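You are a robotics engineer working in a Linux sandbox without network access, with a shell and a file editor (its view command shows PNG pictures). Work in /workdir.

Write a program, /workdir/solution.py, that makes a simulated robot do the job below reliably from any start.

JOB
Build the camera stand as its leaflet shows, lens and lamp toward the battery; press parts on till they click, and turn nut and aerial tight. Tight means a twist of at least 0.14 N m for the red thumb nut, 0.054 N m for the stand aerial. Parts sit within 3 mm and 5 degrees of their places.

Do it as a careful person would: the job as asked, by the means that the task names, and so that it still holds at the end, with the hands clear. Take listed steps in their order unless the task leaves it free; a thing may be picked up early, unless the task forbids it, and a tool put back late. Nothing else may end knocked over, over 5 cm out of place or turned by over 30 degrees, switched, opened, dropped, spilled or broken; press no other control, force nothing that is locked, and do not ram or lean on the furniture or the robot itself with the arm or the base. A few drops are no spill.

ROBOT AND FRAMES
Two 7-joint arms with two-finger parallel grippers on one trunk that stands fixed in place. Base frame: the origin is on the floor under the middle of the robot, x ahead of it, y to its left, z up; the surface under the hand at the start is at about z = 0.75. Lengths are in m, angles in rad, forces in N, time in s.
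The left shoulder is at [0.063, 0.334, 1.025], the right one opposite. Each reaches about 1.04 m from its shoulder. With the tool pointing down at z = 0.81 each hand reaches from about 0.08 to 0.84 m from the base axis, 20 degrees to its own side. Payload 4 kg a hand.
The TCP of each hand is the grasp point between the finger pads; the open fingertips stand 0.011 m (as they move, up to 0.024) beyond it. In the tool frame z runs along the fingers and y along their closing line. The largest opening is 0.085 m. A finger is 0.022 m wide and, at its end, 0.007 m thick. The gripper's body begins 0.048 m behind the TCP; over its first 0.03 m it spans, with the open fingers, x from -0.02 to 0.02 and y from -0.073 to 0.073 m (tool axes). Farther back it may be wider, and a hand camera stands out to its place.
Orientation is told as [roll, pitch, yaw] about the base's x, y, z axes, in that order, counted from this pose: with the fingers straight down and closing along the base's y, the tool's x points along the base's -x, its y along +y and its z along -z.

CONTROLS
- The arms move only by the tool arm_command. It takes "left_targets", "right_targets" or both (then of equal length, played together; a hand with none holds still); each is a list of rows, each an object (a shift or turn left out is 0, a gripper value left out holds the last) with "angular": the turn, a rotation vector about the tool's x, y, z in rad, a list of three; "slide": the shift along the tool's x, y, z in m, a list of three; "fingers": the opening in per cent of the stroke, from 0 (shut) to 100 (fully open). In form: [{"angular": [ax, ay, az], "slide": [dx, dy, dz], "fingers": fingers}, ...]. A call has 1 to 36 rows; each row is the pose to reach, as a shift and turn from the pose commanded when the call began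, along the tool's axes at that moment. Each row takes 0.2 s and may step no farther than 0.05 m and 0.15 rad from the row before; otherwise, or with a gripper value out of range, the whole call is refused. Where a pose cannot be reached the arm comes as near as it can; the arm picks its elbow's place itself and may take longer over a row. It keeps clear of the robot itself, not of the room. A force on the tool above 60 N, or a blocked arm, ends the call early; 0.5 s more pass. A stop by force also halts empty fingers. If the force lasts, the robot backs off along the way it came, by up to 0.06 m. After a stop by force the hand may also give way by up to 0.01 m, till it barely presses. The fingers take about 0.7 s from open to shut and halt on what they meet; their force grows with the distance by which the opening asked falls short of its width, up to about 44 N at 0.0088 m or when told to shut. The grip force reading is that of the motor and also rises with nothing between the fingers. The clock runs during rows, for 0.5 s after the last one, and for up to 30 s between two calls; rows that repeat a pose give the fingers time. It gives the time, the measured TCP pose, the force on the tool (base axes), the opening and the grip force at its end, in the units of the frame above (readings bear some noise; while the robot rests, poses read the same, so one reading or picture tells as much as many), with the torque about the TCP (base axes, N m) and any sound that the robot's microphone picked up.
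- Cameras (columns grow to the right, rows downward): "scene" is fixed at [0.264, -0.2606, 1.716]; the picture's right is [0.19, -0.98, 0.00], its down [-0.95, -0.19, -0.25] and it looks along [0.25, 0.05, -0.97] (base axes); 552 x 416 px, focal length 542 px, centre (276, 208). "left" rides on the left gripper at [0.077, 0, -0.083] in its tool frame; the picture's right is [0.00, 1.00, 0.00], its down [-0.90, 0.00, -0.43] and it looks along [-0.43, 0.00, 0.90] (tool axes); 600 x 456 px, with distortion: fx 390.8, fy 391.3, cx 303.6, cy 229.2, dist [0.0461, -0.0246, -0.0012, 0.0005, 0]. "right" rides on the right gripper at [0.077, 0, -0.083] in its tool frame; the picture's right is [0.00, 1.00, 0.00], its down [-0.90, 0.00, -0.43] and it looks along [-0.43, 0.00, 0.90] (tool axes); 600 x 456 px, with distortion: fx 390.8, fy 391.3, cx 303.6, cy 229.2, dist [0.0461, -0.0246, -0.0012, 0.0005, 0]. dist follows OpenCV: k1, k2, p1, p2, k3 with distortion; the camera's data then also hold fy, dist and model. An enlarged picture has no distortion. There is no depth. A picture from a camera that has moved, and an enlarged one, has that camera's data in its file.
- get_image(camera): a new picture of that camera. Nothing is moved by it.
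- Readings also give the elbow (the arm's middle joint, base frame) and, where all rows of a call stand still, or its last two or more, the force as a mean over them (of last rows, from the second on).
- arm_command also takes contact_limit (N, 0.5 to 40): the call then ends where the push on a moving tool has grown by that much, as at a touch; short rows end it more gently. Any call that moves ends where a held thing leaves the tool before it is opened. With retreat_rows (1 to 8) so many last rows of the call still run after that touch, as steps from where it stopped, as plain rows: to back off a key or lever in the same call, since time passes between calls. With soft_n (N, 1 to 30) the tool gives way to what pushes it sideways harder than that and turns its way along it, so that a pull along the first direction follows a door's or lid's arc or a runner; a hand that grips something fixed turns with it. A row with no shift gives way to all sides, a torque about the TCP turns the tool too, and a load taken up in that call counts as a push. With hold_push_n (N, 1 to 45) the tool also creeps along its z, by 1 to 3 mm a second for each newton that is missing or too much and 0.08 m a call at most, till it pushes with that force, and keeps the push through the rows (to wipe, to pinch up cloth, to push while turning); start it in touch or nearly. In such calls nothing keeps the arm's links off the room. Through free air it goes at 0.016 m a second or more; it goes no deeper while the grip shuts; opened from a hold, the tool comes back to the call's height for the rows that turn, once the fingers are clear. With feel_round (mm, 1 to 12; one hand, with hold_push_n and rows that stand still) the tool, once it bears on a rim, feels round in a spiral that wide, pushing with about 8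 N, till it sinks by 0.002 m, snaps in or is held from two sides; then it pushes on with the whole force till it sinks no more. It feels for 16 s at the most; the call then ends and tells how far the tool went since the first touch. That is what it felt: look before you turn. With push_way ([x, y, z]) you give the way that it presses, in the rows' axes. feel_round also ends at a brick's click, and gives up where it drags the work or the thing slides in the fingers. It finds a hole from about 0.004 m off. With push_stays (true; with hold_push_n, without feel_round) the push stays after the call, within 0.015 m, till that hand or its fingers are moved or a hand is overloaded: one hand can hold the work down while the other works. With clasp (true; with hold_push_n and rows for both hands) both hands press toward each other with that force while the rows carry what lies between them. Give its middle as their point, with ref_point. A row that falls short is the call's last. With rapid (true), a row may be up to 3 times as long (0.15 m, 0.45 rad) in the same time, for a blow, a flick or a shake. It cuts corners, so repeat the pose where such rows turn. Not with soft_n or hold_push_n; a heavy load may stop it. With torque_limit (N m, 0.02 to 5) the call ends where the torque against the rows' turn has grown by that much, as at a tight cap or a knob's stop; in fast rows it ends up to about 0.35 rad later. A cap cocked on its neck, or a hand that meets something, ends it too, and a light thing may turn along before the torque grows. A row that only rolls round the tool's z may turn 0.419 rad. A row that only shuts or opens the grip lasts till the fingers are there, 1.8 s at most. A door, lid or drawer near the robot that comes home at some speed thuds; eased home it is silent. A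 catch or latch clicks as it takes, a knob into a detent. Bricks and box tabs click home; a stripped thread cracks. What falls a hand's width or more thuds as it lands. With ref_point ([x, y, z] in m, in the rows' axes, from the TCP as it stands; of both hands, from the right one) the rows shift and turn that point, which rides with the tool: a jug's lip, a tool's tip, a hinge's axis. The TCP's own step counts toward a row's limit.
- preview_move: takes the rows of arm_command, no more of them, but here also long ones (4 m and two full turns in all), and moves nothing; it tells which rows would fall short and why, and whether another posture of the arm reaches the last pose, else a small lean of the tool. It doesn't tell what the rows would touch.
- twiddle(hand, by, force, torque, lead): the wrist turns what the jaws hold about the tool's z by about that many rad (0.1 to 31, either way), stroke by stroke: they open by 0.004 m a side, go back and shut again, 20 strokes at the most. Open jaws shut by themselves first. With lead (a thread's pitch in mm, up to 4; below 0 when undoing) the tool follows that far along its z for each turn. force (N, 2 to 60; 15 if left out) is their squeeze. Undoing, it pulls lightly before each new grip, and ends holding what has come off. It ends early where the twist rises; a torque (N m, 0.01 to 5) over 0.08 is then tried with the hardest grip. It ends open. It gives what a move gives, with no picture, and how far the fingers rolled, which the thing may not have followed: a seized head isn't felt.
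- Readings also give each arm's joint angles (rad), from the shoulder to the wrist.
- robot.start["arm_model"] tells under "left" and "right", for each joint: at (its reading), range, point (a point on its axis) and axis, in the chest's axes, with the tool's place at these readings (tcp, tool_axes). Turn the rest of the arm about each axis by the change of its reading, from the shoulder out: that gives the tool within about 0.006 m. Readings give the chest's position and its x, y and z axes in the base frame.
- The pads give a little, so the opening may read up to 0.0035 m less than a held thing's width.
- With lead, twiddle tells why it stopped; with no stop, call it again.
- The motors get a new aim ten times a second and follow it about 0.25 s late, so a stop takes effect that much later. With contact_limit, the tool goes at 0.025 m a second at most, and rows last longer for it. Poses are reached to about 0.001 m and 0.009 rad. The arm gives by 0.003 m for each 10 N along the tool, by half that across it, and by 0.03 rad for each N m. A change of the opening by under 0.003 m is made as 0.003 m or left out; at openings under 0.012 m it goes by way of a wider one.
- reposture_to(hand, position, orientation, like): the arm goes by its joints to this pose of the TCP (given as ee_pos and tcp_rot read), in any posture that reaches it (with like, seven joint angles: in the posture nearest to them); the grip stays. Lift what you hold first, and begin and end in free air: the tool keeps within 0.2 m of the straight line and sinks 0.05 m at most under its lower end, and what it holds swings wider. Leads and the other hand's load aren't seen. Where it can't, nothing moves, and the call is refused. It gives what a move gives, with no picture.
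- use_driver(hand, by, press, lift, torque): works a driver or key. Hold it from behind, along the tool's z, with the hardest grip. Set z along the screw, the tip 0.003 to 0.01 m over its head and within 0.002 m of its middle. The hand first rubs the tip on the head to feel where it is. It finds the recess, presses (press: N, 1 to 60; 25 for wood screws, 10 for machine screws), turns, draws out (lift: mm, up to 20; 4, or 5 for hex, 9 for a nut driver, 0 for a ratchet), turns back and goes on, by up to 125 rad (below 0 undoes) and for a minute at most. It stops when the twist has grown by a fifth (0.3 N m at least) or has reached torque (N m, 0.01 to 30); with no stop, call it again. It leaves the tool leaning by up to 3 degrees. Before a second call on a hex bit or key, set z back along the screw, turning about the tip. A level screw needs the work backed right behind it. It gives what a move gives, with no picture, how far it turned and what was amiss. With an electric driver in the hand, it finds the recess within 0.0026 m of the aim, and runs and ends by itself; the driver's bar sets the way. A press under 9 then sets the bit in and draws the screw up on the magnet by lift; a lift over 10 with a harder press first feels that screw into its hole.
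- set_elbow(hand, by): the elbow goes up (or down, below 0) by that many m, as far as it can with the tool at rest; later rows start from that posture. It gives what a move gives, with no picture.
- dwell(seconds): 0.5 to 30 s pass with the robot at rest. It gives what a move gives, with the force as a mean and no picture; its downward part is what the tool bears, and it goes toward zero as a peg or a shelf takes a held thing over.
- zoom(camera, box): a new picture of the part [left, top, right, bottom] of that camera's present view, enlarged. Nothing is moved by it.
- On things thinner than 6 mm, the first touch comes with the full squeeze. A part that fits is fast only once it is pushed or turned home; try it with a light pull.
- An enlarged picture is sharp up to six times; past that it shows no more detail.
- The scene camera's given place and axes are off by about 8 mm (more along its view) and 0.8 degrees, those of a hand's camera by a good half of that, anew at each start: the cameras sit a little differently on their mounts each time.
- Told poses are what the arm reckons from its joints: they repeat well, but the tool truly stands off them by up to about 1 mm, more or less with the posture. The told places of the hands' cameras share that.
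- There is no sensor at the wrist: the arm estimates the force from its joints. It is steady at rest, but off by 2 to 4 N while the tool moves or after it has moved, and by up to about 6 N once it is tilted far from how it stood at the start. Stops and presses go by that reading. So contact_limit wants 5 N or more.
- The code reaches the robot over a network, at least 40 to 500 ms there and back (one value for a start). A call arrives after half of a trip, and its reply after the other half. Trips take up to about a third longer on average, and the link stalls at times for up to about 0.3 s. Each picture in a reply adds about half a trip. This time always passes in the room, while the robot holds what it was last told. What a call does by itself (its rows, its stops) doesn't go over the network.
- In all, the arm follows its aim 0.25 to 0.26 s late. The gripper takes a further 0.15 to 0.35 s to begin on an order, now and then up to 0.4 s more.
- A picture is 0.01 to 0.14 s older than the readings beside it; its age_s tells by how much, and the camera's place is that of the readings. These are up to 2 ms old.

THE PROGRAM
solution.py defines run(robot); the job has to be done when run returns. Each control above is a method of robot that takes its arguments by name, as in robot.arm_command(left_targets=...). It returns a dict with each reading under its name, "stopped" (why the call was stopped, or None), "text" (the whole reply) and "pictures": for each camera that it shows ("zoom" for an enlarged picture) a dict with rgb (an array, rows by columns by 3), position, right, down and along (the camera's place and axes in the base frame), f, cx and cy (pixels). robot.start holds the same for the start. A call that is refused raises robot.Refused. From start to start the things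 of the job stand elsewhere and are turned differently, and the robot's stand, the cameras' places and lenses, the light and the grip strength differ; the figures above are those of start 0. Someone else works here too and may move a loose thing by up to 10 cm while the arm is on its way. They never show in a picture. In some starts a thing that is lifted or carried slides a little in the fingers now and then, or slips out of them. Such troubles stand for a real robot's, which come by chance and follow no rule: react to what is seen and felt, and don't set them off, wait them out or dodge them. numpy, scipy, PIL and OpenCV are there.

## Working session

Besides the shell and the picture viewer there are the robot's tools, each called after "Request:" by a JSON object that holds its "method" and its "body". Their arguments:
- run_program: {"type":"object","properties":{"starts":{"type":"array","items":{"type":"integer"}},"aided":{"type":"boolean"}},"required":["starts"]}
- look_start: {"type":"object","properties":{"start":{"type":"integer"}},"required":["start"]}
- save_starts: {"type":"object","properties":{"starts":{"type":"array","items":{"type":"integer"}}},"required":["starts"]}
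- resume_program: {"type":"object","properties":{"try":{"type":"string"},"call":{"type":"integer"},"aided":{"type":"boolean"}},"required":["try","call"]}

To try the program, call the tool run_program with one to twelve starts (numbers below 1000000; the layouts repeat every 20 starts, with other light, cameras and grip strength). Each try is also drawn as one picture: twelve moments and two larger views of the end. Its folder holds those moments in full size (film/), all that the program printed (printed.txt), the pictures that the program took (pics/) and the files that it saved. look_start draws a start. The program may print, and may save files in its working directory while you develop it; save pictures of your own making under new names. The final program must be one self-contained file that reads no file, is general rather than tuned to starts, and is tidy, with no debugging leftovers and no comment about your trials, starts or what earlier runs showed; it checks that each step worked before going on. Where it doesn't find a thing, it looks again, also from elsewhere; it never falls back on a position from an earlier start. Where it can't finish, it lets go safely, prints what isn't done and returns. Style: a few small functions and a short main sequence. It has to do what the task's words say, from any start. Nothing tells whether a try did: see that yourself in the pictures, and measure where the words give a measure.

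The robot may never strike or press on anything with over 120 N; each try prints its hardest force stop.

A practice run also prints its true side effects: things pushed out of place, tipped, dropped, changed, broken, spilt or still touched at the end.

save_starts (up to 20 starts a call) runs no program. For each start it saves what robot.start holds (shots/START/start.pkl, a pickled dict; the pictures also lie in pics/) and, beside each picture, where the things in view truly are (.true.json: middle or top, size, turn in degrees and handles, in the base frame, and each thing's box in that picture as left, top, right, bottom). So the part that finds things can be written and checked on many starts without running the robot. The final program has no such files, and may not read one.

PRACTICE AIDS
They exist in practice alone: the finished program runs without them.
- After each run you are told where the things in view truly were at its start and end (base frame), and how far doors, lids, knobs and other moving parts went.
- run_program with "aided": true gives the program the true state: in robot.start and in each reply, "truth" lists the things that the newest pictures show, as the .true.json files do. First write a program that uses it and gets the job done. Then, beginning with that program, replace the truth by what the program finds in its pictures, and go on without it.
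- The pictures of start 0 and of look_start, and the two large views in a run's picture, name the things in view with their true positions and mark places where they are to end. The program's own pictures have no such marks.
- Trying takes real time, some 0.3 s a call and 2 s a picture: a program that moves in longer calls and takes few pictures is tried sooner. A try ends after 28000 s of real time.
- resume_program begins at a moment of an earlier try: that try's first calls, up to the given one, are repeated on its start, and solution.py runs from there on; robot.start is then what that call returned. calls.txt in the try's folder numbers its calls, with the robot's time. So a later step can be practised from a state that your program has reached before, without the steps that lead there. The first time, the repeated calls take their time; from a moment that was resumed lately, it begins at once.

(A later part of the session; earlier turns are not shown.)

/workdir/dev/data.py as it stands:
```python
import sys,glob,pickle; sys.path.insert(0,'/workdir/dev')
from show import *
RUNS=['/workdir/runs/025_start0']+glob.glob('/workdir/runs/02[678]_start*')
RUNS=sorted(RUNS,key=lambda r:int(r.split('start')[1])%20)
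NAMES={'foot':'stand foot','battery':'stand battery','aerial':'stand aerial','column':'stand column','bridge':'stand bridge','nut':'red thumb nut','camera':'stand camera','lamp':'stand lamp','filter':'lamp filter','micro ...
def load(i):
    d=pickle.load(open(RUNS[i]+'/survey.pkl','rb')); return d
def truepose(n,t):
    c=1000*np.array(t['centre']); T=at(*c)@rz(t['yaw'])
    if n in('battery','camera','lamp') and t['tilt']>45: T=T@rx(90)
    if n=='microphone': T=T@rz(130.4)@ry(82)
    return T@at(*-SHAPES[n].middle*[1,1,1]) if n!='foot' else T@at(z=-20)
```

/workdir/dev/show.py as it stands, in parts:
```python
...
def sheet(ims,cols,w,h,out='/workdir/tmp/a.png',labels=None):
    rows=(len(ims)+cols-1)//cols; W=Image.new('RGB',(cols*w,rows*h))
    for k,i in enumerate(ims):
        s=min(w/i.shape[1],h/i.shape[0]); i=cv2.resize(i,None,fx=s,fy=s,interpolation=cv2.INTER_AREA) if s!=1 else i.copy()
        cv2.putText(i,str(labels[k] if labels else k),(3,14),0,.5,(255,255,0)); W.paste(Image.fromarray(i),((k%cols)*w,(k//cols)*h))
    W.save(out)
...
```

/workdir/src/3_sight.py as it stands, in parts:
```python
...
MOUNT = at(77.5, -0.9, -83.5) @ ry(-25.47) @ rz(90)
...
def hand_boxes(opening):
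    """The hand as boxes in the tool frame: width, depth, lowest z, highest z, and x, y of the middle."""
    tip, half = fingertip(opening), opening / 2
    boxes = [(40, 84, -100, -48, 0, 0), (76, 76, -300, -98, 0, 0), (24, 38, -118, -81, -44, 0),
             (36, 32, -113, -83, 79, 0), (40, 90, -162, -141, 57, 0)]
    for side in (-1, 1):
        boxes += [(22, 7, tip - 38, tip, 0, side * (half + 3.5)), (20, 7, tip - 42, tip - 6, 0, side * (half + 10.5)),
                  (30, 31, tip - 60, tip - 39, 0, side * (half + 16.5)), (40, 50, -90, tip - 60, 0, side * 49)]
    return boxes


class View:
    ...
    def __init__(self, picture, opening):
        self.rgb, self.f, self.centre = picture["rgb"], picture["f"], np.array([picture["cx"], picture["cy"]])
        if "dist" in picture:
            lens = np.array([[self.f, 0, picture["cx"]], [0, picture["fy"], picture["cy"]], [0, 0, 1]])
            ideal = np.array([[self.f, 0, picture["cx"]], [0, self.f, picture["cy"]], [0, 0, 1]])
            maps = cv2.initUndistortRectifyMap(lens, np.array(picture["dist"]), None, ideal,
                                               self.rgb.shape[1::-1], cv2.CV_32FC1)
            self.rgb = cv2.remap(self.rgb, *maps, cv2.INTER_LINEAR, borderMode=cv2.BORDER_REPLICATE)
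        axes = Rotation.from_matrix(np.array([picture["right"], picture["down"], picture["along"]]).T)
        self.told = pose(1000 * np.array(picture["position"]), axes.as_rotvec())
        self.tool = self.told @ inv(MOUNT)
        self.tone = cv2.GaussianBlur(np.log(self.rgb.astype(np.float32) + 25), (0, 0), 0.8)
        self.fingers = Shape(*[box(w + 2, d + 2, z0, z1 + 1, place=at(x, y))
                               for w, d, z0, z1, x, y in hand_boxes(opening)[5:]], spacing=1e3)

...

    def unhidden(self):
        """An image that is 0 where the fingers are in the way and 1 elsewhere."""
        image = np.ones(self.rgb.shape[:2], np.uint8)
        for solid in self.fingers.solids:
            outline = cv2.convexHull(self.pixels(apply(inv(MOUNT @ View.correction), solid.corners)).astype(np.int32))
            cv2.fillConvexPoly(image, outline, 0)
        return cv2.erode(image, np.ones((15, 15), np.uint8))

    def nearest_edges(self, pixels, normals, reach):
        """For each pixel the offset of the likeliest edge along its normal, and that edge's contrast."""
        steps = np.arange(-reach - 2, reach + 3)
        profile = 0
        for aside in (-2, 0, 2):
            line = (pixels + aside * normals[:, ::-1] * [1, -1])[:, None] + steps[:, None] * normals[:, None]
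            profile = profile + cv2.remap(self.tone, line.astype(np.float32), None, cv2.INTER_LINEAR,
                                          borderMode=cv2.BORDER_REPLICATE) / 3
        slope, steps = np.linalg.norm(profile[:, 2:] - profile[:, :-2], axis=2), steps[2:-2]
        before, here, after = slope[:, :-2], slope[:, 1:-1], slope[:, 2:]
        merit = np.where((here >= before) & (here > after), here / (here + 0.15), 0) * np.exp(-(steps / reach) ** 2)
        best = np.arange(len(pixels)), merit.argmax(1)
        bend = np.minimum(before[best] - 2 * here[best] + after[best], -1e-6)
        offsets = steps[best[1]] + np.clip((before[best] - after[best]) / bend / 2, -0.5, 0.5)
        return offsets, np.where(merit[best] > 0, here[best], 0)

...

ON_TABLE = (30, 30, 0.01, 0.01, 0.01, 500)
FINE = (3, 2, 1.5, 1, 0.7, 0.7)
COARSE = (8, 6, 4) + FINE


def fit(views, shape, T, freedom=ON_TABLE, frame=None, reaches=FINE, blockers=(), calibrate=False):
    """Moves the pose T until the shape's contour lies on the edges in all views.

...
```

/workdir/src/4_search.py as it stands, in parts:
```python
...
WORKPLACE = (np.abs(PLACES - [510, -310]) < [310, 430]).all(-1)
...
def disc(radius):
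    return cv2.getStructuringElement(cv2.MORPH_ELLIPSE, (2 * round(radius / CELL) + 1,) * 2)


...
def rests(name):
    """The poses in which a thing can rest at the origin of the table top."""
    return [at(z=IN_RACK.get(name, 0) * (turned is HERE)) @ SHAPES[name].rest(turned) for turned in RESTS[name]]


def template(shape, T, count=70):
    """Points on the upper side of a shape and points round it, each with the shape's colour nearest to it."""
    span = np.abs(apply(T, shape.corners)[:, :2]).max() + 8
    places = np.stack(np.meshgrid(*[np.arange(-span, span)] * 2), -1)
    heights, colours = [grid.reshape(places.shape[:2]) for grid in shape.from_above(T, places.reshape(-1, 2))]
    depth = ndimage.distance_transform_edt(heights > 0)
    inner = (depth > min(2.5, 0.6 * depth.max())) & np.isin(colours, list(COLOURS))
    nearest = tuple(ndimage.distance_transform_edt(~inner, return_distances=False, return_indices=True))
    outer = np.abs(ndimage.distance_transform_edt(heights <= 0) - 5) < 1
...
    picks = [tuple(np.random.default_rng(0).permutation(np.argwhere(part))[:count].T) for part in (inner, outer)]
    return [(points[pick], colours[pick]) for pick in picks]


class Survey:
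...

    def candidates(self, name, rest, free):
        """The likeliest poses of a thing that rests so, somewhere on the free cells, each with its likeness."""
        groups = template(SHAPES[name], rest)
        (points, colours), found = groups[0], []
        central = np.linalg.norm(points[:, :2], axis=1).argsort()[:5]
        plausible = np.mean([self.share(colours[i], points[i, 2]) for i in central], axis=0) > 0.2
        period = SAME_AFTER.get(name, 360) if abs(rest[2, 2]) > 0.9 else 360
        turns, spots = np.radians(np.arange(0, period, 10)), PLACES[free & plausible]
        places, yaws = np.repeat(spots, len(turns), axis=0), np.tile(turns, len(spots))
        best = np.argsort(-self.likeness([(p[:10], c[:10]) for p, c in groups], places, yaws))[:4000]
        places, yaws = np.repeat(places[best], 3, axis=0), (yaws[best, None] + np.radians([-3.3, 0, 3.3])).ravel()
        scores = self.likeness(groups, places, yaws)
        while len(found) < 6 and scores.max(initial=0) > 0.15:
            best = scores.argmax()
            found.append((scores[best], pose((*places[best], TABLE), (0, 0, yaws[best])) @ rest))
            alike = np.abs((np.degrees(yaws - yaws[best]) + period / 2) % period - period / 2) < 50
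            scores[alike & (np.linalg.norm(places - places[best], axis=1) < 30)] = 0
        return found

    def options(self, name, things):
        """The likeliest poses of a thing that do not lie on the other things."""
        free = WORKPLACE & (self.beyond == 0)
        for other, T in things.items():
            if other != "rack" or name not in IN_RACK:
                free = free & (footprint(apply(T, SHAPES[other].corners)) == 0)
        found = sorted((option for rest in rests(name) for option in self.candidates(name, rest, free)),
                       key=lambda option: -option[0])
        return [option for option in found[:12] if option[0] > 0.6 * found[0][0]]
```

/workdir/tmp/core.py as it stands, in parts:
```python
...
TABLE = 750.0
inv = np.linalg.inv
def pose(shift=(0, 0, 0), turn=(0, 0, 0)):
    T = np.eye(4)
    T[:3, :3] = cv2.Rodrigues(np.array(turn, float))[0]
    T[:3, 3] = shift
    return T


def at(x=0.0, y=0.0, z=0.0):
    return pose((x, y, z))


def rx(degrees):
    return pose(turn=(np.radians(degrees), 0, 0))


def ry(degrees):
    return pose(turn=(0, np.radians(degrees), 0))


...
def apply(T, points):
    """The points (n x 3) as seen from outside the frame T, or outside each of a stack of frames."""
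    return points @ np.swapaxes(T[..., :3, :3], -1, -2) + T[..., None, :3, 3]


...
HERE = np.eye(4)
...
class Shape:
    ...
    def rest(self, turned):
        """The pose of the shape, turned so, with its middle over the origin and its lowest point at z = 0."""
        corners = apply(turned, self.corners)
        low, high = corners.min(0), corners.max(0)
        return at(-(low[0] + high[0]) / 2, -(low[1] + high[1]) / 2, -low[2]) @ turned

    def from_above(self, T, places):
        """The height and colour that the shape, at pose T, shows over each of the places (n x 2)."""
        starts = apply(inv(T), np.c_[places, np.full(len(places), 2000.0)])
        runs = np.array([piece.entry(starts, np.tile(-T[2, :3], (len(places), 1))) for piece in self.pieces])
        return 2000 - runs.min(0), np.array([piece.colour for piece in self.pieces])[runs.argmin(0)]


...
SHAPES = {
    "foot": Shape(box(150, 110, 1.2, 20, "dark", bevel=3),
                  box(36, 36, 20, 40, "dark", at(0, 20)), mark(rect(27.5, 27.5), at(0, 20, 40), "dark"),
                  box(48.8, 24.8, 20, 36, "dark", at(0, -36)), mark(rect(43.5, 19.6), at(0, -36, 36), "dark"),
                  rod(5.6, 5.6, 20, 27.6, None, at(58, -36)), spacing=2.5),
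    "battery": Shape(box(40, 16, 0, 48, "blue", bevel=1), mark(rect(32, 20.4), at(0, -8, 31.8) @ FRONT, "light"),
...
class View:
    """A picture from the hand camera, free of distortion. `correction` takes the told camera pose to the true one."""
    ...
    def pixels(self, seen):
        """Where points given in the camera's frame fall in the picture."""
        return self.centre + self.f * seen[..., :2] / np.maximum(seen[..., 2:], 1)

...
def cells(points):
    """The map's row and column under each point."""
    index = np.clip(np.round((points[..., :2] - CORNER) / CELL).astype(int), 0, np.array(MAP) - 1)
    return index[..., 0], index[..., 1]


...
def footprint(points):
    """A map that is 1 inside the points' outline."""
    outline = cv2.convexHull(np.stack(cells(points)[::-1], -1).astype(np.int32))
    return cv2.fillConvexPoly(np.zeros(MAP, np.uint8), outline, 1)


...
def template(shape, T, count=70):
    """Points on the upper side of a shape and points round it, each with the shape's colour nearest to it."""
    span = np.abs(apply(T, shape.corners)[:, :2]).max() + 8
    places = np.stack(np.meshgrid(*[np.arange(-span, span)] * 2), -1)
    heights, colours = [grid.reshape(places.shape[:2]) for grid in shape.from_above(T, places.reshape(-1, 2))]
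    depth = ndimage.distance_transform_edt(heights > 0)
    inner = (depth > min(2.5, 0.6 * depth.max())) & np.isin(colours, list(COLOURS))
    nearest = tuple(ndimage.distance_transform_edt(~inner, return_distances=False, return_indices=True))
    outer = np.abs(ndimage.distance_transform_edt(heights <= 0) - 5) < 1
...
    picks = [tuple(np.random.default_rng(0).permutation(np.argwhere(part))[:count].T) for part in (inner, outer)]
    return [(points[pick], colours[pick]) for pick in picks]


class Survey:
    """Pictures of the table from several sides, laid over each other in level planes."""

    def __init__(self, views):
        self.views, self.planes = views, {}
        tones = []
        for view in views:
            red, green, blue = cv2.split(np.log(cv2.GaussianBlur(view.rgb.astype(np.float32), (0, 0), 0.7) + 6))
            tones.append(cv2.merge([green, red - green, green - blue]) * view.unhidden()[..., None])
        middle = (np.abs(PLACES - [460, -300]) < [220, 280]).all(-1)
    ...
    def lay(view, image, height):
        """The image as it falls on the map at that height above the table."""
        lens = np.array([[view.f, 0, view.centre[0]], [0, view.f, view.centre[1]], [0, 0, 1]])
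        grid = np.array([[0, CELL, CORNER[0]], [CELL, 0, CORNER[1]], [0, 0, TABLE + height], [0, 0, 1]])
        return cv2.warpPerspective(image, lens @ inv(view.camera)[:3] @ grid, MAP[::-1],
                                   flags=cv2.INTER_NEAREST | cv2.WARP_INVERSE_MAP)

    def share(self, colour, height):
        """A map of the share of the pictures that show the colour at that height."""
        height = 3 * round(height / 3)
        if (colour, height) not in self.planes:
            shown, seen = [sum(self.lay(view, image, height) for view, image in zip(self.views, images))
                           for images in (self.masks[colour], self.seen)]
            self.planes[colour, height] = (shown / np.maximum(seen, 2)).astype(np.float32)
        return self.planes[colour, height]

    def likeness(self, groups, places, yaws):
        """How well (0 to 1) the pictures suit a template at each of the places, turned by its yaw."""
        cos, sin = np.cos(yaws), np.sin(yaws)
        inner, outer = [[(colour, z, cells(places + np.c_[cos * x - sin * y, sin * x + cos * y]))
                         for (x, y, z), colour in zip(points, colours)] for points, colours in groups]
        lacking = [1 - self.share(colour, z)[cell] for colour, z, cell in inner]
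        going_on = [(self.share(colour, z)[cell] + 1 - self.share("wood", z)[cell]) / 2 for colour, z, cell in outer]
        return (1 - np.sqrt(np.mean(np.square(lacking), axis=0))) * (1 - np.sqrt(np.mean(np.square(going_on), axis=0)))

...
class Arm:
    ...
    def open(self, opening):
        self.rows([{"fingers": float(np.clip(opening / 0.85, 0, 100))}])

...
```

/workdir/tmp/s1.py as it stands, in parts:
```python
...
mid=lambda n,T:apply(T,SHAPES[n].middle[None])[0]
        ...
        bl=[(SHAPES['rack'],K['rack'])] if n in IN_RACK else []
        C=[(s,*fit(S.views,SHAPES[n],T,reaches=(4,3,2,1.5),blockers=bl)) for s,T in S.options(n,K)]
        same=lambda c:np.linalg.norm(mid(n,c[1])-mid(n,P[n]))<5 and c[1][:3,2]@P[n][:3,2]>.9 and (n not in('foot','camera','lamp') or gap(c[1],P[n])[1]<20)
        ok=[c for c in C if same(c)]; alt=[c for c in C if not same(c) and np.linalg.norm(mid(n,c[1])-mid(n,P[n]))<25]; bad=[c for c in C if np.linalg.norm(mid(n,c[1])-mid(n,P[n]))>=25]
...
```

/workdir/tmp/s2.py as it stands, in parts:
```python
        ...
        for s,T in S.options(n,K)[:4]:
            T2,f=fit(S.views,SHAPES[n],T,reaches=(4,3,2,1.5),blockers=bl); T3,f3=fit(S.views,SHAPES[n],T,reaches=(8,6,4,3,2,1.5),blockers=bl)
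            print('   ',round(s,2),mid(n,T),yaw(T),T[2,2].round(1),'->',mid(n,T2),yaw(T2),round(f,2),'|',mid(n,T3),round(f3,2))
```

```bash
cd /workdir && python3 - <<'EOF'
s=open('src/4_search.py').read()
s=s.replace("% period - period / 2) < 50","% period - period / 2) < period / 5 + (period < 90) * 30")
s=s.replace('''        found = sorted((option for rest in rests(name) for option in self.candidates(name, rest, free)),
                       key=lambda option: -option[0])
        return [option for option in found[:12] if option[0] > 0.6 * found[0][0]]
''','''        found = [option for rest in rests(name) for option in self.candidates(name, rest, free)]
        return [option for option in found if option[0] > 0.7 * max(likeness for likeness, _ in found)]
''')
s=s.replace("free = WORKPLACE & (self.beyond == 0)","free = WORKPLACE & (cv2.dilate(self.beyond, disc(5)) == 0)")
s=s.replace("def template(shape, T, count=70)","def template(shape, T, count=110)")
s=s.replace("while len(found) < 6","while len(found) < (8 if rest is rests(name)[0] else 4)")
s=s.replace('def candidates(self, name, rest, free):','def candidates(self, name, rest, free, count):').replace("(8 if rest is rests(name)[0] else 4)","count")
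s=s.replace("for rest in rests(name) for option in self.candidates(name, rest, free)]","for order, rest in enumerate(rests(name))\n                 for option in self.candidates(name, rest, free, 3 if order else 8)]")
open('src/4_search.py','w').write(s)
s=open('tmp/s1.py').read()
s=s.replace("reaches=(4,3,2,1.5)","reaches=(8,6,4,3,2,1.5)").replace("mid(n,P[n]))<5 and","mid(n,P[n]))<(5 if n!='rack' else 12) and")
open('tmp/s1.py','w').write(s)
EOF
python3 tmp/s1.py "range(0,20,2)" > tmp/o1 & python3 tmp/s1.py "range(1,20,2)" > tmp/o2; wait; cat tmp/o1 tmp/o2 | sort -n
```

```text
 0 foo 70,54/32/ 0  rac 47,47/42/31  bri 49,60/32/ 0  bat 53,61/ 0/ 9  cam 69,40/39/ 0  lam 78,58/40/ 0  nut 72,66/24/ 0  col 51,43/ 0/11  mic 76,53/ 0/ 0  fil 44,47/ 0/ 0  aer 40,42/ 0/29  12
 1 foo 73,61/41/ 0  rac 48,46/ 0/38! bri 53,60/29/20  bat 62,63/ 0/ 0  cam 64,49/43/ 0  lam 74,61/45/ 0  nut 80,70/26/ 0  col 76,64/ 0/ 0  mic 61,39/ 0/ 0  fil 46,45/ 0/ 0  aer 45,47/ 0/27  12
 2 foo 75,53/34/ 0  rac 46,48/42/32  bri 52,56/31/ 0  bat 55,64/ 0/ 0  cam 64,40/38/ 0  lam 67,52/42/ 0  nut 78,71/28/ 0  col  0, 0/ 0/19! mic 64,44/ 0/ 0  fil 55,55/ 0/ 0  aer 48,50/ 0/30  14
 3 foo 66,50/30/ 0  rac 44,44/ 0/37! bri 59,47/24/ 0  bat 53,53/ 0/ 0  cam 63,45/42/ 0  lam 82,54/44/ 0  nut 77,68/28/ 0  col 75,60/ 0/ 0  mic 57,40/ 0/ 0  fil 53,51/ 0/ 0  aer 47,46/ 0/23  11
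 4 foo 76,53/33/ 0  rac 47,53/38/32  bri 61,66/35/ 0  bat 61,56/ 0/ 0  cam 64,35/35/ 0  lam 69,52/40/ 0  nut 67,58/23/ 0  col 80,57/ 0/ 0  mic 71,49/ 0/ 0  fil 44,43/ 0/ 0  aer 40,35/ 0/30! 10
 5 foo 76,57/31/ 0  rac 48,53/ 0/35  bri 51,49/31/ 0  bat 63,60/ 0/ 0  cam 68,46/41/ 0  lam 72,53/40/ 0  nut 76,66/24/ 0  col 60,51/ 0/ 0  mic 65,46/ 0/ 0  fil 46,48/ 0/ 0  aer 40,40/ 0/27  11
 6 foo 72,54/33/ 0  rac 48,58/43/ 0  bri 51,55/28/20  bat 59,68/ 0/ 0  cam 51,41/36/ 0  lam 78,62/41/ 0  nut 78,71/24/ 0  col 80,66/ 0/ 0  mic 49,36/ 0/14  fil 45,47/ 0/ 0  aer 45,50/ 0/27  11
 7 foo 76,49/33/ 0  rac 48,44/39/30  bri 54,55/29/12  bat 59,49/ 0/ 0  cam 61,32/31/ 0  lam 76,42/37/ 0  nut 77,60/28/ 0  col 72,45/ 0/ 0  mic 67,40/ 0/ 0  fil 43,41/ 0/ 0  aer 38,32/ 0/31! 10
 8 foo 61,40/26/ 0  rac 43,40/34/ 0  bri 43,42/25/21  bat 61,60/ 0/ 0  cam 73,49/44/ 0  lam 80,57/42/ 0  nut 75,66/27/ 0  col 53,51/ 0/20  mic 69,49/ 0/ 0  fil 37,39/13/ 0  aer 40,39/ 0/25  12
 9 foo 67,52/29/ 0  rac 43,43/39/ 0  bri 63,59/32/ 0  bat 52,57/ 0/ 8  cam 64,42/40/ 0  lam 71,54/42/ 0  nut 75,74/26/ 0  col 70,58/ 0/ 0  mic 57,43/ 0/ 0  fil 42,42/ 0/ 0  aer 49,50/ 0/28  11
10 foo 78,55/34/ 0  rac 47,51/36/30  bri 52,53/27/ 0  bat 60,61/ 0/ 0  cam 59,35/32/ 0  lam 75,46/40/ 0  nut 80,64/28/ 0  col 73,57/ 0/ 0  mic 65,49/ 0/ 0  fil 43,41/ 0/ 0  aer 45,33/ 0/28! 10
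11 foo 73,55/34/ 0  rac 47,47/42/32  bri 73,68/21/ 0  bat 54,59/ 0/ 8  cam 71,41/41/ 0? lam 84,63/46/ 0  nut 71,70/26/ 0  col 76,56/ 0/ 0  mic 62,45/ 0/ 0  fil 44,42/ 0/ 0  aer 44,43/ 0/27  10
12 foo 66,47/29/ 0  rac 48,46/39/33! bri 55,41/32/ 0  bat 62,57/ 0/ 0  cam 66,44/36/ 0  lam 80,55/40/ 0  nut 74,78/30/ 0  col 79,61/ 0/ 0  mic 75,48/ 0/ 0  fil 43,46/ 0/ 0  aer 41,46/ 0/29  11
13 foo 53,42/24/ 9  rac 47,51/ 0/37! bri 62,56/28/ 0  bat 58,49/ 0/ 0  cam 67,38/37/ 0  lam 71,44/39/ 0  nut 78,63/28/ 0  col 80,56/ 0/ 0  mic 68,43/ 0/ 0  fil 42,39/ 0/ 0  aer 39,35/ 0/29! 11
14 foo 71,53/32/ 0  rac 48,60/ 0/40  bri 52,57/26/ 0  bat 48,60/ 0/11  cam 69,44/43/ 0  lam 81,54/48/ 0  nut 70,76/24/ 0  col 67,57/ 0/ 0  mic 61,47/ 0/ 0  fil 43,46/ 0/ 0  aer 46,50/ 0/30  10
15 foo 73,58/35/ 0  rac 47,47/40/ 0  bri 53,60/26/ 0  bat 64,63/ 0/ 0  cam 72,47/45/ 0  lam 72,57/46/ 0  nut 72,71/27/ 0  col 80,63/ 0/ 0  mic 71,51/ 0/ 0  fil 46,47/ 0/ 0  aer 41,43/ 0/30  11
16 foo 68,50/33/ 0  rac 47,47/42/32  bri 70,70/23/ 0  bat 61,67/ 0/ 0  cam 69,45/41/ 0  lam 87,63/44/ 0  nut 67,63/30/ 0  col 35,35/ 0/18  mic 69,54/ 0/ 0  fil 44,46/ 0/ 0  aer 45,30/ 0/28! 11
17 foo 71,54/32/ 0  rac 48,54/40/ 0  bri 63,62/22/ 0  bat 63,68/ 0/ 0  cam 52,36/34/ 0  lam 76,55/46/ 0  nut 78,75/26/ 0  col 80,60/ 0/ 0  mic 72,46/ 0/ 0  fil 44,45/ 0/ 0  aer 38,39/ 0/27! 11
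18 foo 65,51/32/ 0  rac 47,51/44/36! bri 61,63/40/ 0  bat 66,68/ 0/ 0  cam 67,44/41/ 0  lam 73,52/44/ 0  nut 80,72/27/ 0  col 77,61/ 0/ 0  mic 67,51/ 0/ 0  fil 47,45/ 0/ 0  aer 44,45/ 0/31  10
19 foo 65,50/31/ 0  rac 51,59/ 0/42! bri 53,56/24/ 0  bat 55,58/ 0/ 0  cam 62,44/40/ 0  lam 82,57/43/ 0  nut 63,57/27/ 0  col 80,57/ 0/ 0  mic 58,40/ 0/ 0  fil 43,46/ 0/ 0  aer 45,42/ 0/28  11
```

```bash
cd /workdir && cat > tmp/s3.py <<'EOF'
import sys; sys.path.insert(0,'dev')
from data import *
np.set_printoptions(precision=1,suppress=True,linewidth=200)
CAL=pickle.load(open('tmp/cal.pkl','rb'))
mid=lambda n,T:apply(T,SHAPES[n].middle[None])[0]
ims=[]
for i in (2,16):
    d=load(i); View.correction,P=CAL[i]
    S=Survey([View(p,85) for p in d['views']]); n='column'
    free=WORKPLACE & (cv2.dilate(S.beyond, disc(5)) == 0)
    print(mid(n,P[n]),[(round(float(s),2),mid(n,T)[:2]) for s,T in S.candidates(n,rests(n)[0],free,8)])
    ims+=[np.dstack([S.share('wood',1)*255,S.share('wood',1)*255,S.beyond*255]).astype('u1')[::-1,::-1],np.dstack([S.share('light',84)*255,S.share('light',93)*255,S.share('wood',84)*255]).astype('u1')[::-1,::-1]]
    for v in S.views[:4]:
        p=v.pixels(apply(inv(v.camera),mid(n,P[n])[None]))[0].astype(int).clip(80,[520,376]); ims.append(cv2.resize(v.rgb[p[1]-80:p[1]+80,p[0]-80:p[0]+80],None,fx=2,fy=2))
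sheet(ims,6,330,280)
EOF
python3 tmp/s3.py
```

```text
[ 711.2 -487.6  805. ] [(0.36, array([ 675. , -357.5])), (0.35, array([ 675. , -357.5])), (0.34, array([ 675. , -357.5])), (0.34, array([ 672.5, -357.5])), (0.31, array([ 745., -135.])), (0.31, array([ 675., -310.])), (0.31, array([237.5, -87.5])), (0.31, array([ 680., -315.]))]
[ 704.3 -410.2  805. ] [(0.35, array([ 702.5, -410. ])), (0.35, array([ 702.5, -410. ])), (0.34, array([ 702.5, -410. ])), (0.33, array([ 717.5, -510. ])), (0.33, array([450. , 117.5])), (0.32, array([710. , -52.5])), (0.32, array([450. , 117.5])), (0.31, array([715. , -52.5]))]
```

View /workdir/tmp/a.png

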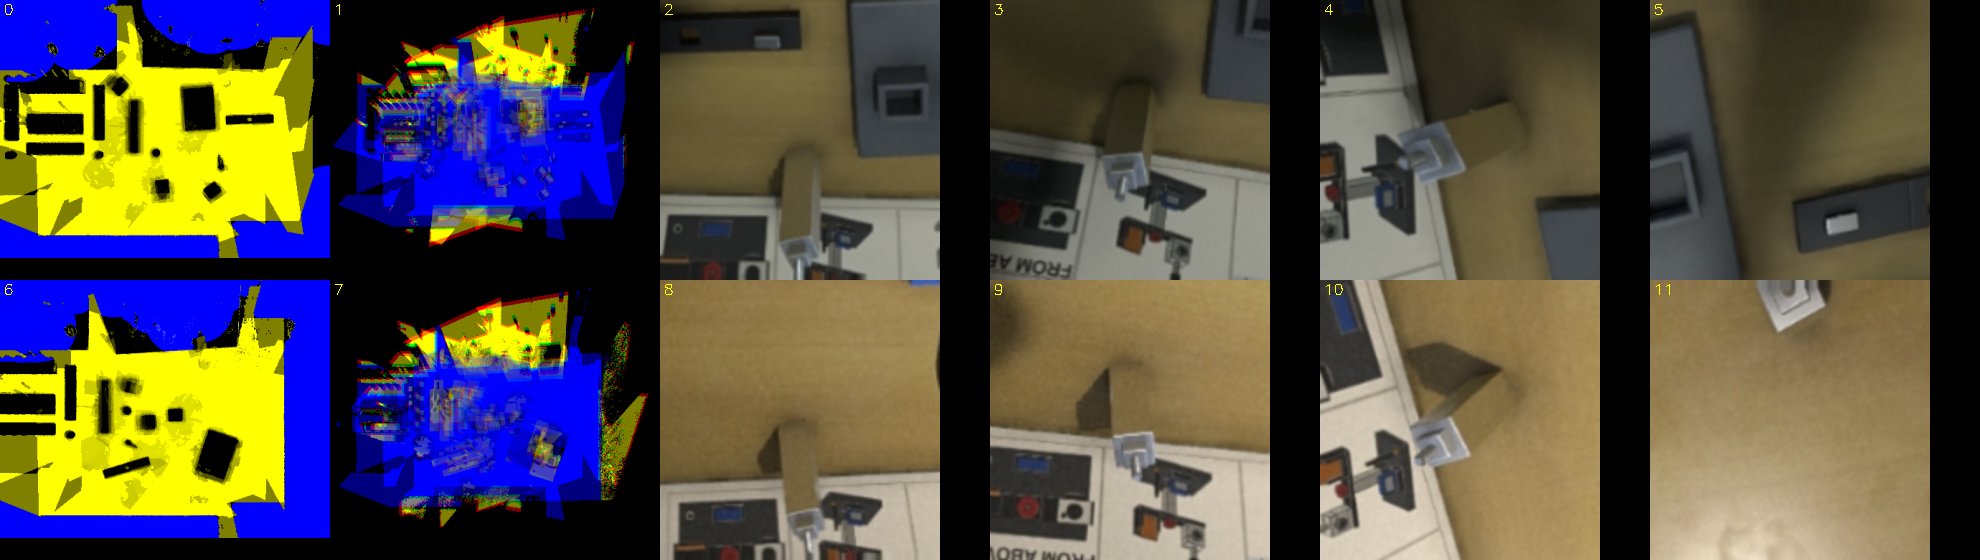

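```bash
cd /workdir && python3 - <<'EOF'
s=open('src/3_sight.py').read()
s=s.replace('''    boxes = [(40, 84, -100, -48, 0, 0), (76, 76, -300, -98, 0, 0), (24, 38, -118, -81, -44, 0),
             (36, 32, -113, -83, 79, 0), (40, 90, -162, -141, 57, 0)]''','''    boxes = [(40, 84, -100, -48, 0, 0), (76, 76, -260, -98, 0, 0), (24, 38, -118, -81, -44, 0),
             (36, 32, -113, -83, 79, 0), (40, 90, -162, -141, 57, 0), (110, 110, -360, -260, 0, 0)]''')
s=s.replace("hand_boxes(opening)[5:]","hand_boxes(opening)[6:]")
old=s[s.index('    def unhidden'):s.index('    def nearest_edges')]
s=s.replace(old,'''    def unhidden(self, load):
        """An image that is 0 where the fingers or their load (points in the tool frame) are in the way, else 1."""
        image = np.ones(self.rgb.shape[:2], np.uint8)
        for points in [solid.corners for solid in self.fingers.solids] + load:
            outline = cv2.convexHull(self.pixels(apply(inv(MOUNT @ View.correction), points)).astype(np.int32))
            cv2.fillConvexPoly(image, outline, 0)
        return cv2.erode(image, np.ones((15, 15), np.uint8))

''')
s=s.replace('''ON_TABLE = (30, 30, 0.01, 0.01, 0.01, 500)
FINE = (3, 2, 1.5, 1, 0.7, 0.7)
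COARSE = (8, 6, 4) + FINE
''','''ON_TABLE = (30, 30, 0.01, 0.01, 0.01, 500)
IN_HAND = (6, 0.3, 6, 3, 150, 3)
IN_SEAT = (1, 1, 4, 15, 15, 30)
FROM_AFAR = (8, 6, 4, 3, 2, 1.5)
FINE = (3, 2, 1.5, 1, 0.7, 0.7)
COARSE = (6, 4) + FINE
''')
open('src/3_sight.py','w').write(s)
EOF
cat > src/4_search.py <<'EOF'
# ---------------------------------------------------------------- finding things

CELL, CORNER, MAP = 2.5, np.array([100.0, -850.0]), (360, 460)
PLACES = CORNER + CELL * np.moveaxis(np.indices(MAP), 0, -1)
WORKPLACE = (np.abs(PLACES - [500, -310]) < [320, 440]).all(-1)

# The least and the most brightness, red over green and green over blue (logarithms), against the table top.
COLOURS = {
    "wood": ((-1.1, -0.08, -0.22), (0.6, 0.08, 0.22)),
    "dark": ((-4.0, -0.27, -0.65), (-0.1, -0.03, -0.2)),
    "light": ((-0.6, -0.27, -0.65), (2.0, -0.05, -0.27)),
    "white": ((0.0, -0.27, -0.65), (2.0, -0.05, -0.3)),
    "blue": ((-4.0, -2.0, -2.0), (2.0, -0.21, -0.58)),
    "red": ((-4.0, 0.5, -1.0), (2.0, 3.0, 1.0)),
    "orange": ((-1.3, 0.12, -0.1), (2.0, 0.45, 2.0)),
}
# How each thing can lie, the likeliest way first, and after what turn (degrees) an upright thing looks the same.
SIDES = [rx(90), HERE, rx(-90), ry(90), ry(-90), rx(180)]
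RESTS = {
    "foot": [HERE], "rack": [HERE], "bridge": [HERE, rx(180), rx(90)], "battery": [rx(90), HERE, ry(90), rx(180)],
    "camera": SIDES, "lamp": SIDES, "nut": [HERE, rx(180), ry(90)], "column": [HERE, ry(90)],
    "microphone": [ry(82)], "filter": [HERE, rx(90)], "aerial": [HERE, ry(90)],
}
SAME_AFTER = {"rack": 180, "bridge": 180, "filter": 180, "battery": 180, "column": 90, "nut": 30, "aerial": 30}
IN_RACK = {"filter": 4.0, "aerial": 4.0}


def cells(points):
    """The map's row and column under each point."""
    index = np.clip(np.round((points[..., :2] - CORNER) / CELL).astype(int), 0, np.array(MAP) - 1)
    return index[..., 0], index[..., 1]


def disc(radius):
    return cv2.getStructuringElement(cv2.MORPH_ELLIPSE, (2 * round(radius / CELL) + 1,) * 2)


def footprint(points):
    """A map that is 1 inside the points' outline."""
    outline = cv2.convexHull(np.stack(cells(points)[::-1], -1).astype(np.int32))
    return cv2.fillConvexPoly(np.zeros(MAP, np.uint8), outline, 1)


def corners(name, T):
    return apply(T, SHAPES[name].corners)


def middle(name, T):
    """The middle of the upright box round a thing."""
    points = corners(name, T)
    return (points.min(0) + points.max(0)) / 2


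def rests(name):
    return [SHAPES[name].rest(turned) for turned in RESTS[name]]


def blockers(name, T, things):
    """The other things that may hide some of a thing, as shapes with their poses."""
    return [(SHAPES[other], place) for other, place in things.items()
            if other != name and np.linalg.norm(middle(other, place)[:2] - middle(name, T)[:2]) < 130]


def template(shape, T, count=110):
    """Points on the upper side of a shape and points round it, each with the shape's colour nearest to it."""
    span = np.abs(apply(T, shape.corners)[:, :2]).max() + 8
    places = np.stack(np.meshgrid(*[np.arange(-span, span)] * 2), -1)
    heights, colours = [grid.reshape(places.shape[:2]) for grid in shape.from_above(T, places.reshape(-1, 2))]
    depth = ndimage.distance_transform_edt(heights > 0)
    inner = (depth > min(2.5, 0.6 * depth.max())) & np.isin(colours, list(COLOURS))
    outer = np.abs(ndimage.distance_transform_edt(heights <= 0) - 5) < 1
    nearest = tuple(ndimage.distance_transform_edt(~inner, return_distances=False, return_indices=True))
    points, colours = np.dstack([places, heights[nearest] - 1.5]), colours[nearest]
    picks = [tuple(np.random.default_rng(0).permutation(np.argwhere(part))[:count].T) for part in (inner, outer)]
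    return [(points[pick], colours[pick]) for pick in picks]


class Survey:
    """Pictures of the table from several sides, laid over each other in level planes."""

    def __init__(self, views, load):
        self.views, self.planes = views, {}
        self.seen, tones = [view.unhidden(load) for view in views], []
        for view, seen in zip(views, self.seen):
            red, green, blue = cv2.split(np.log(cv2.GaussianBlur(view.rgb.astype(np.float32), (0, 0), 0.7) + 6))
            tones.append(cv2.merge([green, red - green, green - blue]) * seen[..., None])
        centre = (np.abs(PLACES - [460, -300]) < [220, 280]).all(-1)
        laid = np.vstack([self.lay(view, tone, 0)[centre] for view, tone in zip(views, tones)])
        table = np.median(laid[laid[:, 0] > 0], axis=0)
        self.masks = {name: [cv2.inRange(tone - table, *limits) & seen for tone, seen in zip(tones, self.seen)]
                      for name, limits in COLOURS.items()}
        patches = ndimage.label(ndimage.binary_opening(self.share("wood", 0) > 0.3, iterations=2))[0]
        self.covered = patches != np.bincount(patches[patches > 0], minlength=2).argmax()
        wide = cv2.morphologyEx(self.covered.astype(np.uint8), cv2.MORPH_OPEN, disc(75))
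        self.beyond = ndimage.binary_dilation(wide, np.ones((3, 3)), 10, self.covered)

    @staticmethod
    def lay(view, image, height):
        """The image as it falls on the map at that height above the table."""
        lens = np.array([[view.f, 0, view.centre[0]], [0, view.f, view.centre[1]], [0, 0, 1]])
        grid = np.array([[0, CELL, CORNER[0]], [CELL, 0, CORNER[1]], [0, 0, TABLE + height], [0, 0, 1]])
        return cv2.warpPerspective(image, lens @ inv(view.camera)[:3] @ grid, MAP[::-1],
                                   flags=cv2.INTER_NEAREST | cv2.WARP_INVERSE_MAP)

    def share(self, colour, height):
        """A map of the share of the pictures that show the colour at that height."""
        height = 3 * round(height / 3)
        if (colour, height) not in self.planes:
            shown, seen = [sum(self.lay(view, image, height) for view, image in zip(self.views, images))
                           for images in (self.masks[colour], self.seen)]
            self.planes[colour, height] = (shown / np.maximum(seen, 2)).astype(np.float32)
        return self.planes[colour, height]

    def likeness(self, groups, places, yaws):
        """How well (0 to 1) the pictures suit a template at each of the places, turned by its yaw."""
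        cos, sin = np.cos(yaws), np.sin(yaws)
        inner, outer = [[(colour, z, cells(places + np.c_[cos * x - sin * y, sin * x + cos * y]))
                         for (x, y, z), colour in zip(points, colours)] for points, colours in groups]
        lacking = [1 - self.share(colour, z)[cell] for colour, z, cell in inner]
        going_on = [(self.share(colour, z)[cell] + 1 - self.share("wood", z)[cell]) / 2 for colour, z, cell in outer]
        return (1 - np.sqrt(np.mean(np.square(lacking), axis=0))) * (1 - np.sqrt(np.mean(np.square(going_on), axis=0)))

    def candidates(self, name, rest, free, count):
        """The likeliest poses of a thing that rests so, somewhere on the free cells, each after its likeness."""
        groups = template(SHAPES[name], rest)
        (points, colours), found = groups[0], []
        central = np.linalg.norm(points[:, :2], axis=1).argsort()[:5]
        plausible = np.mean([self.share(colours[i], points[i, 2]) for i in central], axis=0) > 0.2
        period = SAME_AFTER.get(name, 360) if abs(rest[2, 2]) > 0.9 else 360
        turns, spots = np.radians(np.arange(0, period, 10)), PLACES[free & plausible]
        places, yaws = np.repeat(spots, len(turns), axis=0), np.tile(turns, len(spots))
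        best = np.argsort(-self.likeness([(p[:10], c[:10]) for p, c in groups], places, yaws))[:4000]
        places, yaws = np.repeat(places[best], 3, axis=0), (yaws[best, None] + np.radians([-3.3, 0, 3.3])).ravel()
        scores = self.likeness(groups, places, yaws)
        while len(found) < count and scores.max(initial=0) > 0.15:
            best = scores.argmax()
            found.append((scores[best], pose((*places[best], TABLE), (0, 0, yaws[best])) @ rest))
            alike = np.abs((np.degrees(yaws - yaws[best]) + period / 2) % period - period / 2) < max(period / 5, 16)
            scores[alike & (np.linalg.norm(places - places[best], axis=1) < 30)] = 0
        return found

    def options(self, name, things):
        """Likely poses of a thing among the other things, each after its likeness."""
        taken = {other: footprint(corners(other, T)) > 0 for other, T in things.items()}
        free = WORKPLACE & ~ndimage.binary_dilation(self.beyond, iterations=2) & ~np.any([*taken.values()], axis=0)
        ways = [(rest, free) for rest in rests(name)]
        if name in IN_RACK and "rack" in things:
            ways.insert(0, (at(z=IN_RACK[name]) @ ways[0][0], taken["rack"]))
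        found = [(likeness * (0.75 if rank else 1), T) for rank, (rest, area) in enumerate(ways)
                 for likeness, T in self.candidates(name, rest, area, 3 if rank else 12)]
        return [option for option in found if option[0] > 0.6 * max(likeness for likeness, _ in found)]

    def find(self, name, things):
        """The pose of a thing among the other things, or None."""
        best, best_merit = None, 0.22
        for likeness, T in self.options(name, things):
            T, found = fit(self.views, SHAPES[name], T, reaches=FROM_AFAR, blockers=blockers(name, T, things))
            if found * np.sqrt(likeness) > best_merit:
                best, best_merit = T, found * np.sqrt(likeness)
        return best

    def right_edge(self):
        """The y of the table's right edge, behind which a wall stands."""
        rows = (PLACES[:, 0, 0] > 300) & (PLACES[:, 0, 0] < 650)
        return CORNER[1] + CELL * np.percentile(self.covered[rows].argmin(1), 30)

    def clutter(self, things):
        """A map of how high everything else stands. What is wide counts as a leaflet that leans back."""
        standing = self.covered.astype(np.uint8)
        for name, T in things.items():
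            standing[cv2.dilate(footprint(corners(name, T)), disc(25 if name == "foot" else 10)) > 0] = 0
        standing = cv2.morphologyEx(standing, cv2.MORPH_OPEN, disc(5)) > 0
        heights = np.zeros(MAP, np.float32)
        for height in range(12, 130, 9):
            heights[standing] = height
            standing &= self.share("wood", height) < 0.1
        slope = np.minimum(12 + 1.55 * CELL * ndimage.distance_transform_edt(self.beyond), 280)
        return np.where(self.beyond, slope, heights).astype(np.float32)


EOF
cat > tmp/s4.py <<'EOF'
import sys; sys.path.insert(0,'dev')
from data import *
import time
np.set_printoptions(precision=1,suppress=True,linewidth=200)
CAL=pickle.load(open('tmp/cal.pkl','rb')); out={}
for i in eval(sys.argv[1]):
    d=load(i); View.correction,P=CAL[i]; t0=time.time()
    S=Survey([View(p,85) for p in d['views']],[]); line=f'{i:2d}'; K={}
    for n in RESTS:
        T=S.find(n,K)
        if T is None: line+=f' {n[:3]} NONE'; T=P[n]
        else:
            e=np.linalg.norm(middle(n,T)-middle(n,P[n])); up=T[:3,2]@P[n][:3,2]
            if e>2.5 or up<.9: line+=f' {n[:3]} {e:.1f} {up:.1f}'
        K[n]=T
    C=S.clutter(K); out[i]=(K,C,S.right_edge())
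    print(line,'edge',S.right_edge(),round(time.time()-t0))
pickle.dump(out,open(f'tmp/found{sys.argv[2]}.pkl','wb'))
EOF
python3 tmp/s4.py "range(0,20,2)" 0 > tmp/o1 & python3 tmp/s4.py "range(1,20,2)" 1 > tmp/o2; wait; cat tmp/o1 tmp/o2 | sort -n
cat > tmp/v.py <<'EOF'
import sys; sys.path.insert(0,'dev')
from data import *
F={**pickle.load(open('tmp/found0.pkl','rb')),**pickle.load(open('tmp/found1.pkl','rb'))}
ims=[]
for i in range(20):
    K,C,e=F[i]; im=np.dstack([np.clip(C*2,0,255),np.clip(C*8,0,255)*.5,0*C]).astype('u1')
    for n,T in K.items(): im[footprint(corners(n,T))>0,2]=255
    im[:,cells(np.array([0,e]))[1]]=255; ims.append(im[::-1,::-1])
sheet(ims,5,368,288)
EOF
python3 tmp/v.py
```

```text
 0 rac 3.7 1.0 edge -690.0 10
 1 rac 6.2 1.0 edge -692.5 10
 2 rac 6.9 1.0 col NONE edge -790.0 11
 3 rac 5.8 1.0 edge -640.0 9
 4 edge -690.0 9
 5 edge -692.5 10
 6 edge -690.0 11
 7 rac 4.2 1.0 aer 2.8 1.0 edge -692.5 10
 8 rac 4.8 1.0 edge -737.5 10
 9 rac 6.3 1.0 edge -740.0 11
10 edge -690.0 10
11 rac 6.0 1.0 cam 0.5 -1.0 edge -690.0 10
12 rac 7.0 1.0 edge -692.5 9
13 edge -690.0 10
14 edge -690.0 9
15 rac 7.0 1.0 edge -692.5 8
16 rac 5.7 1.0 edge -692.5 10
17 edge -690.0 10
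18 rac 7.3 1.0 edge -690.0 9
19 edge -690.0 10
```

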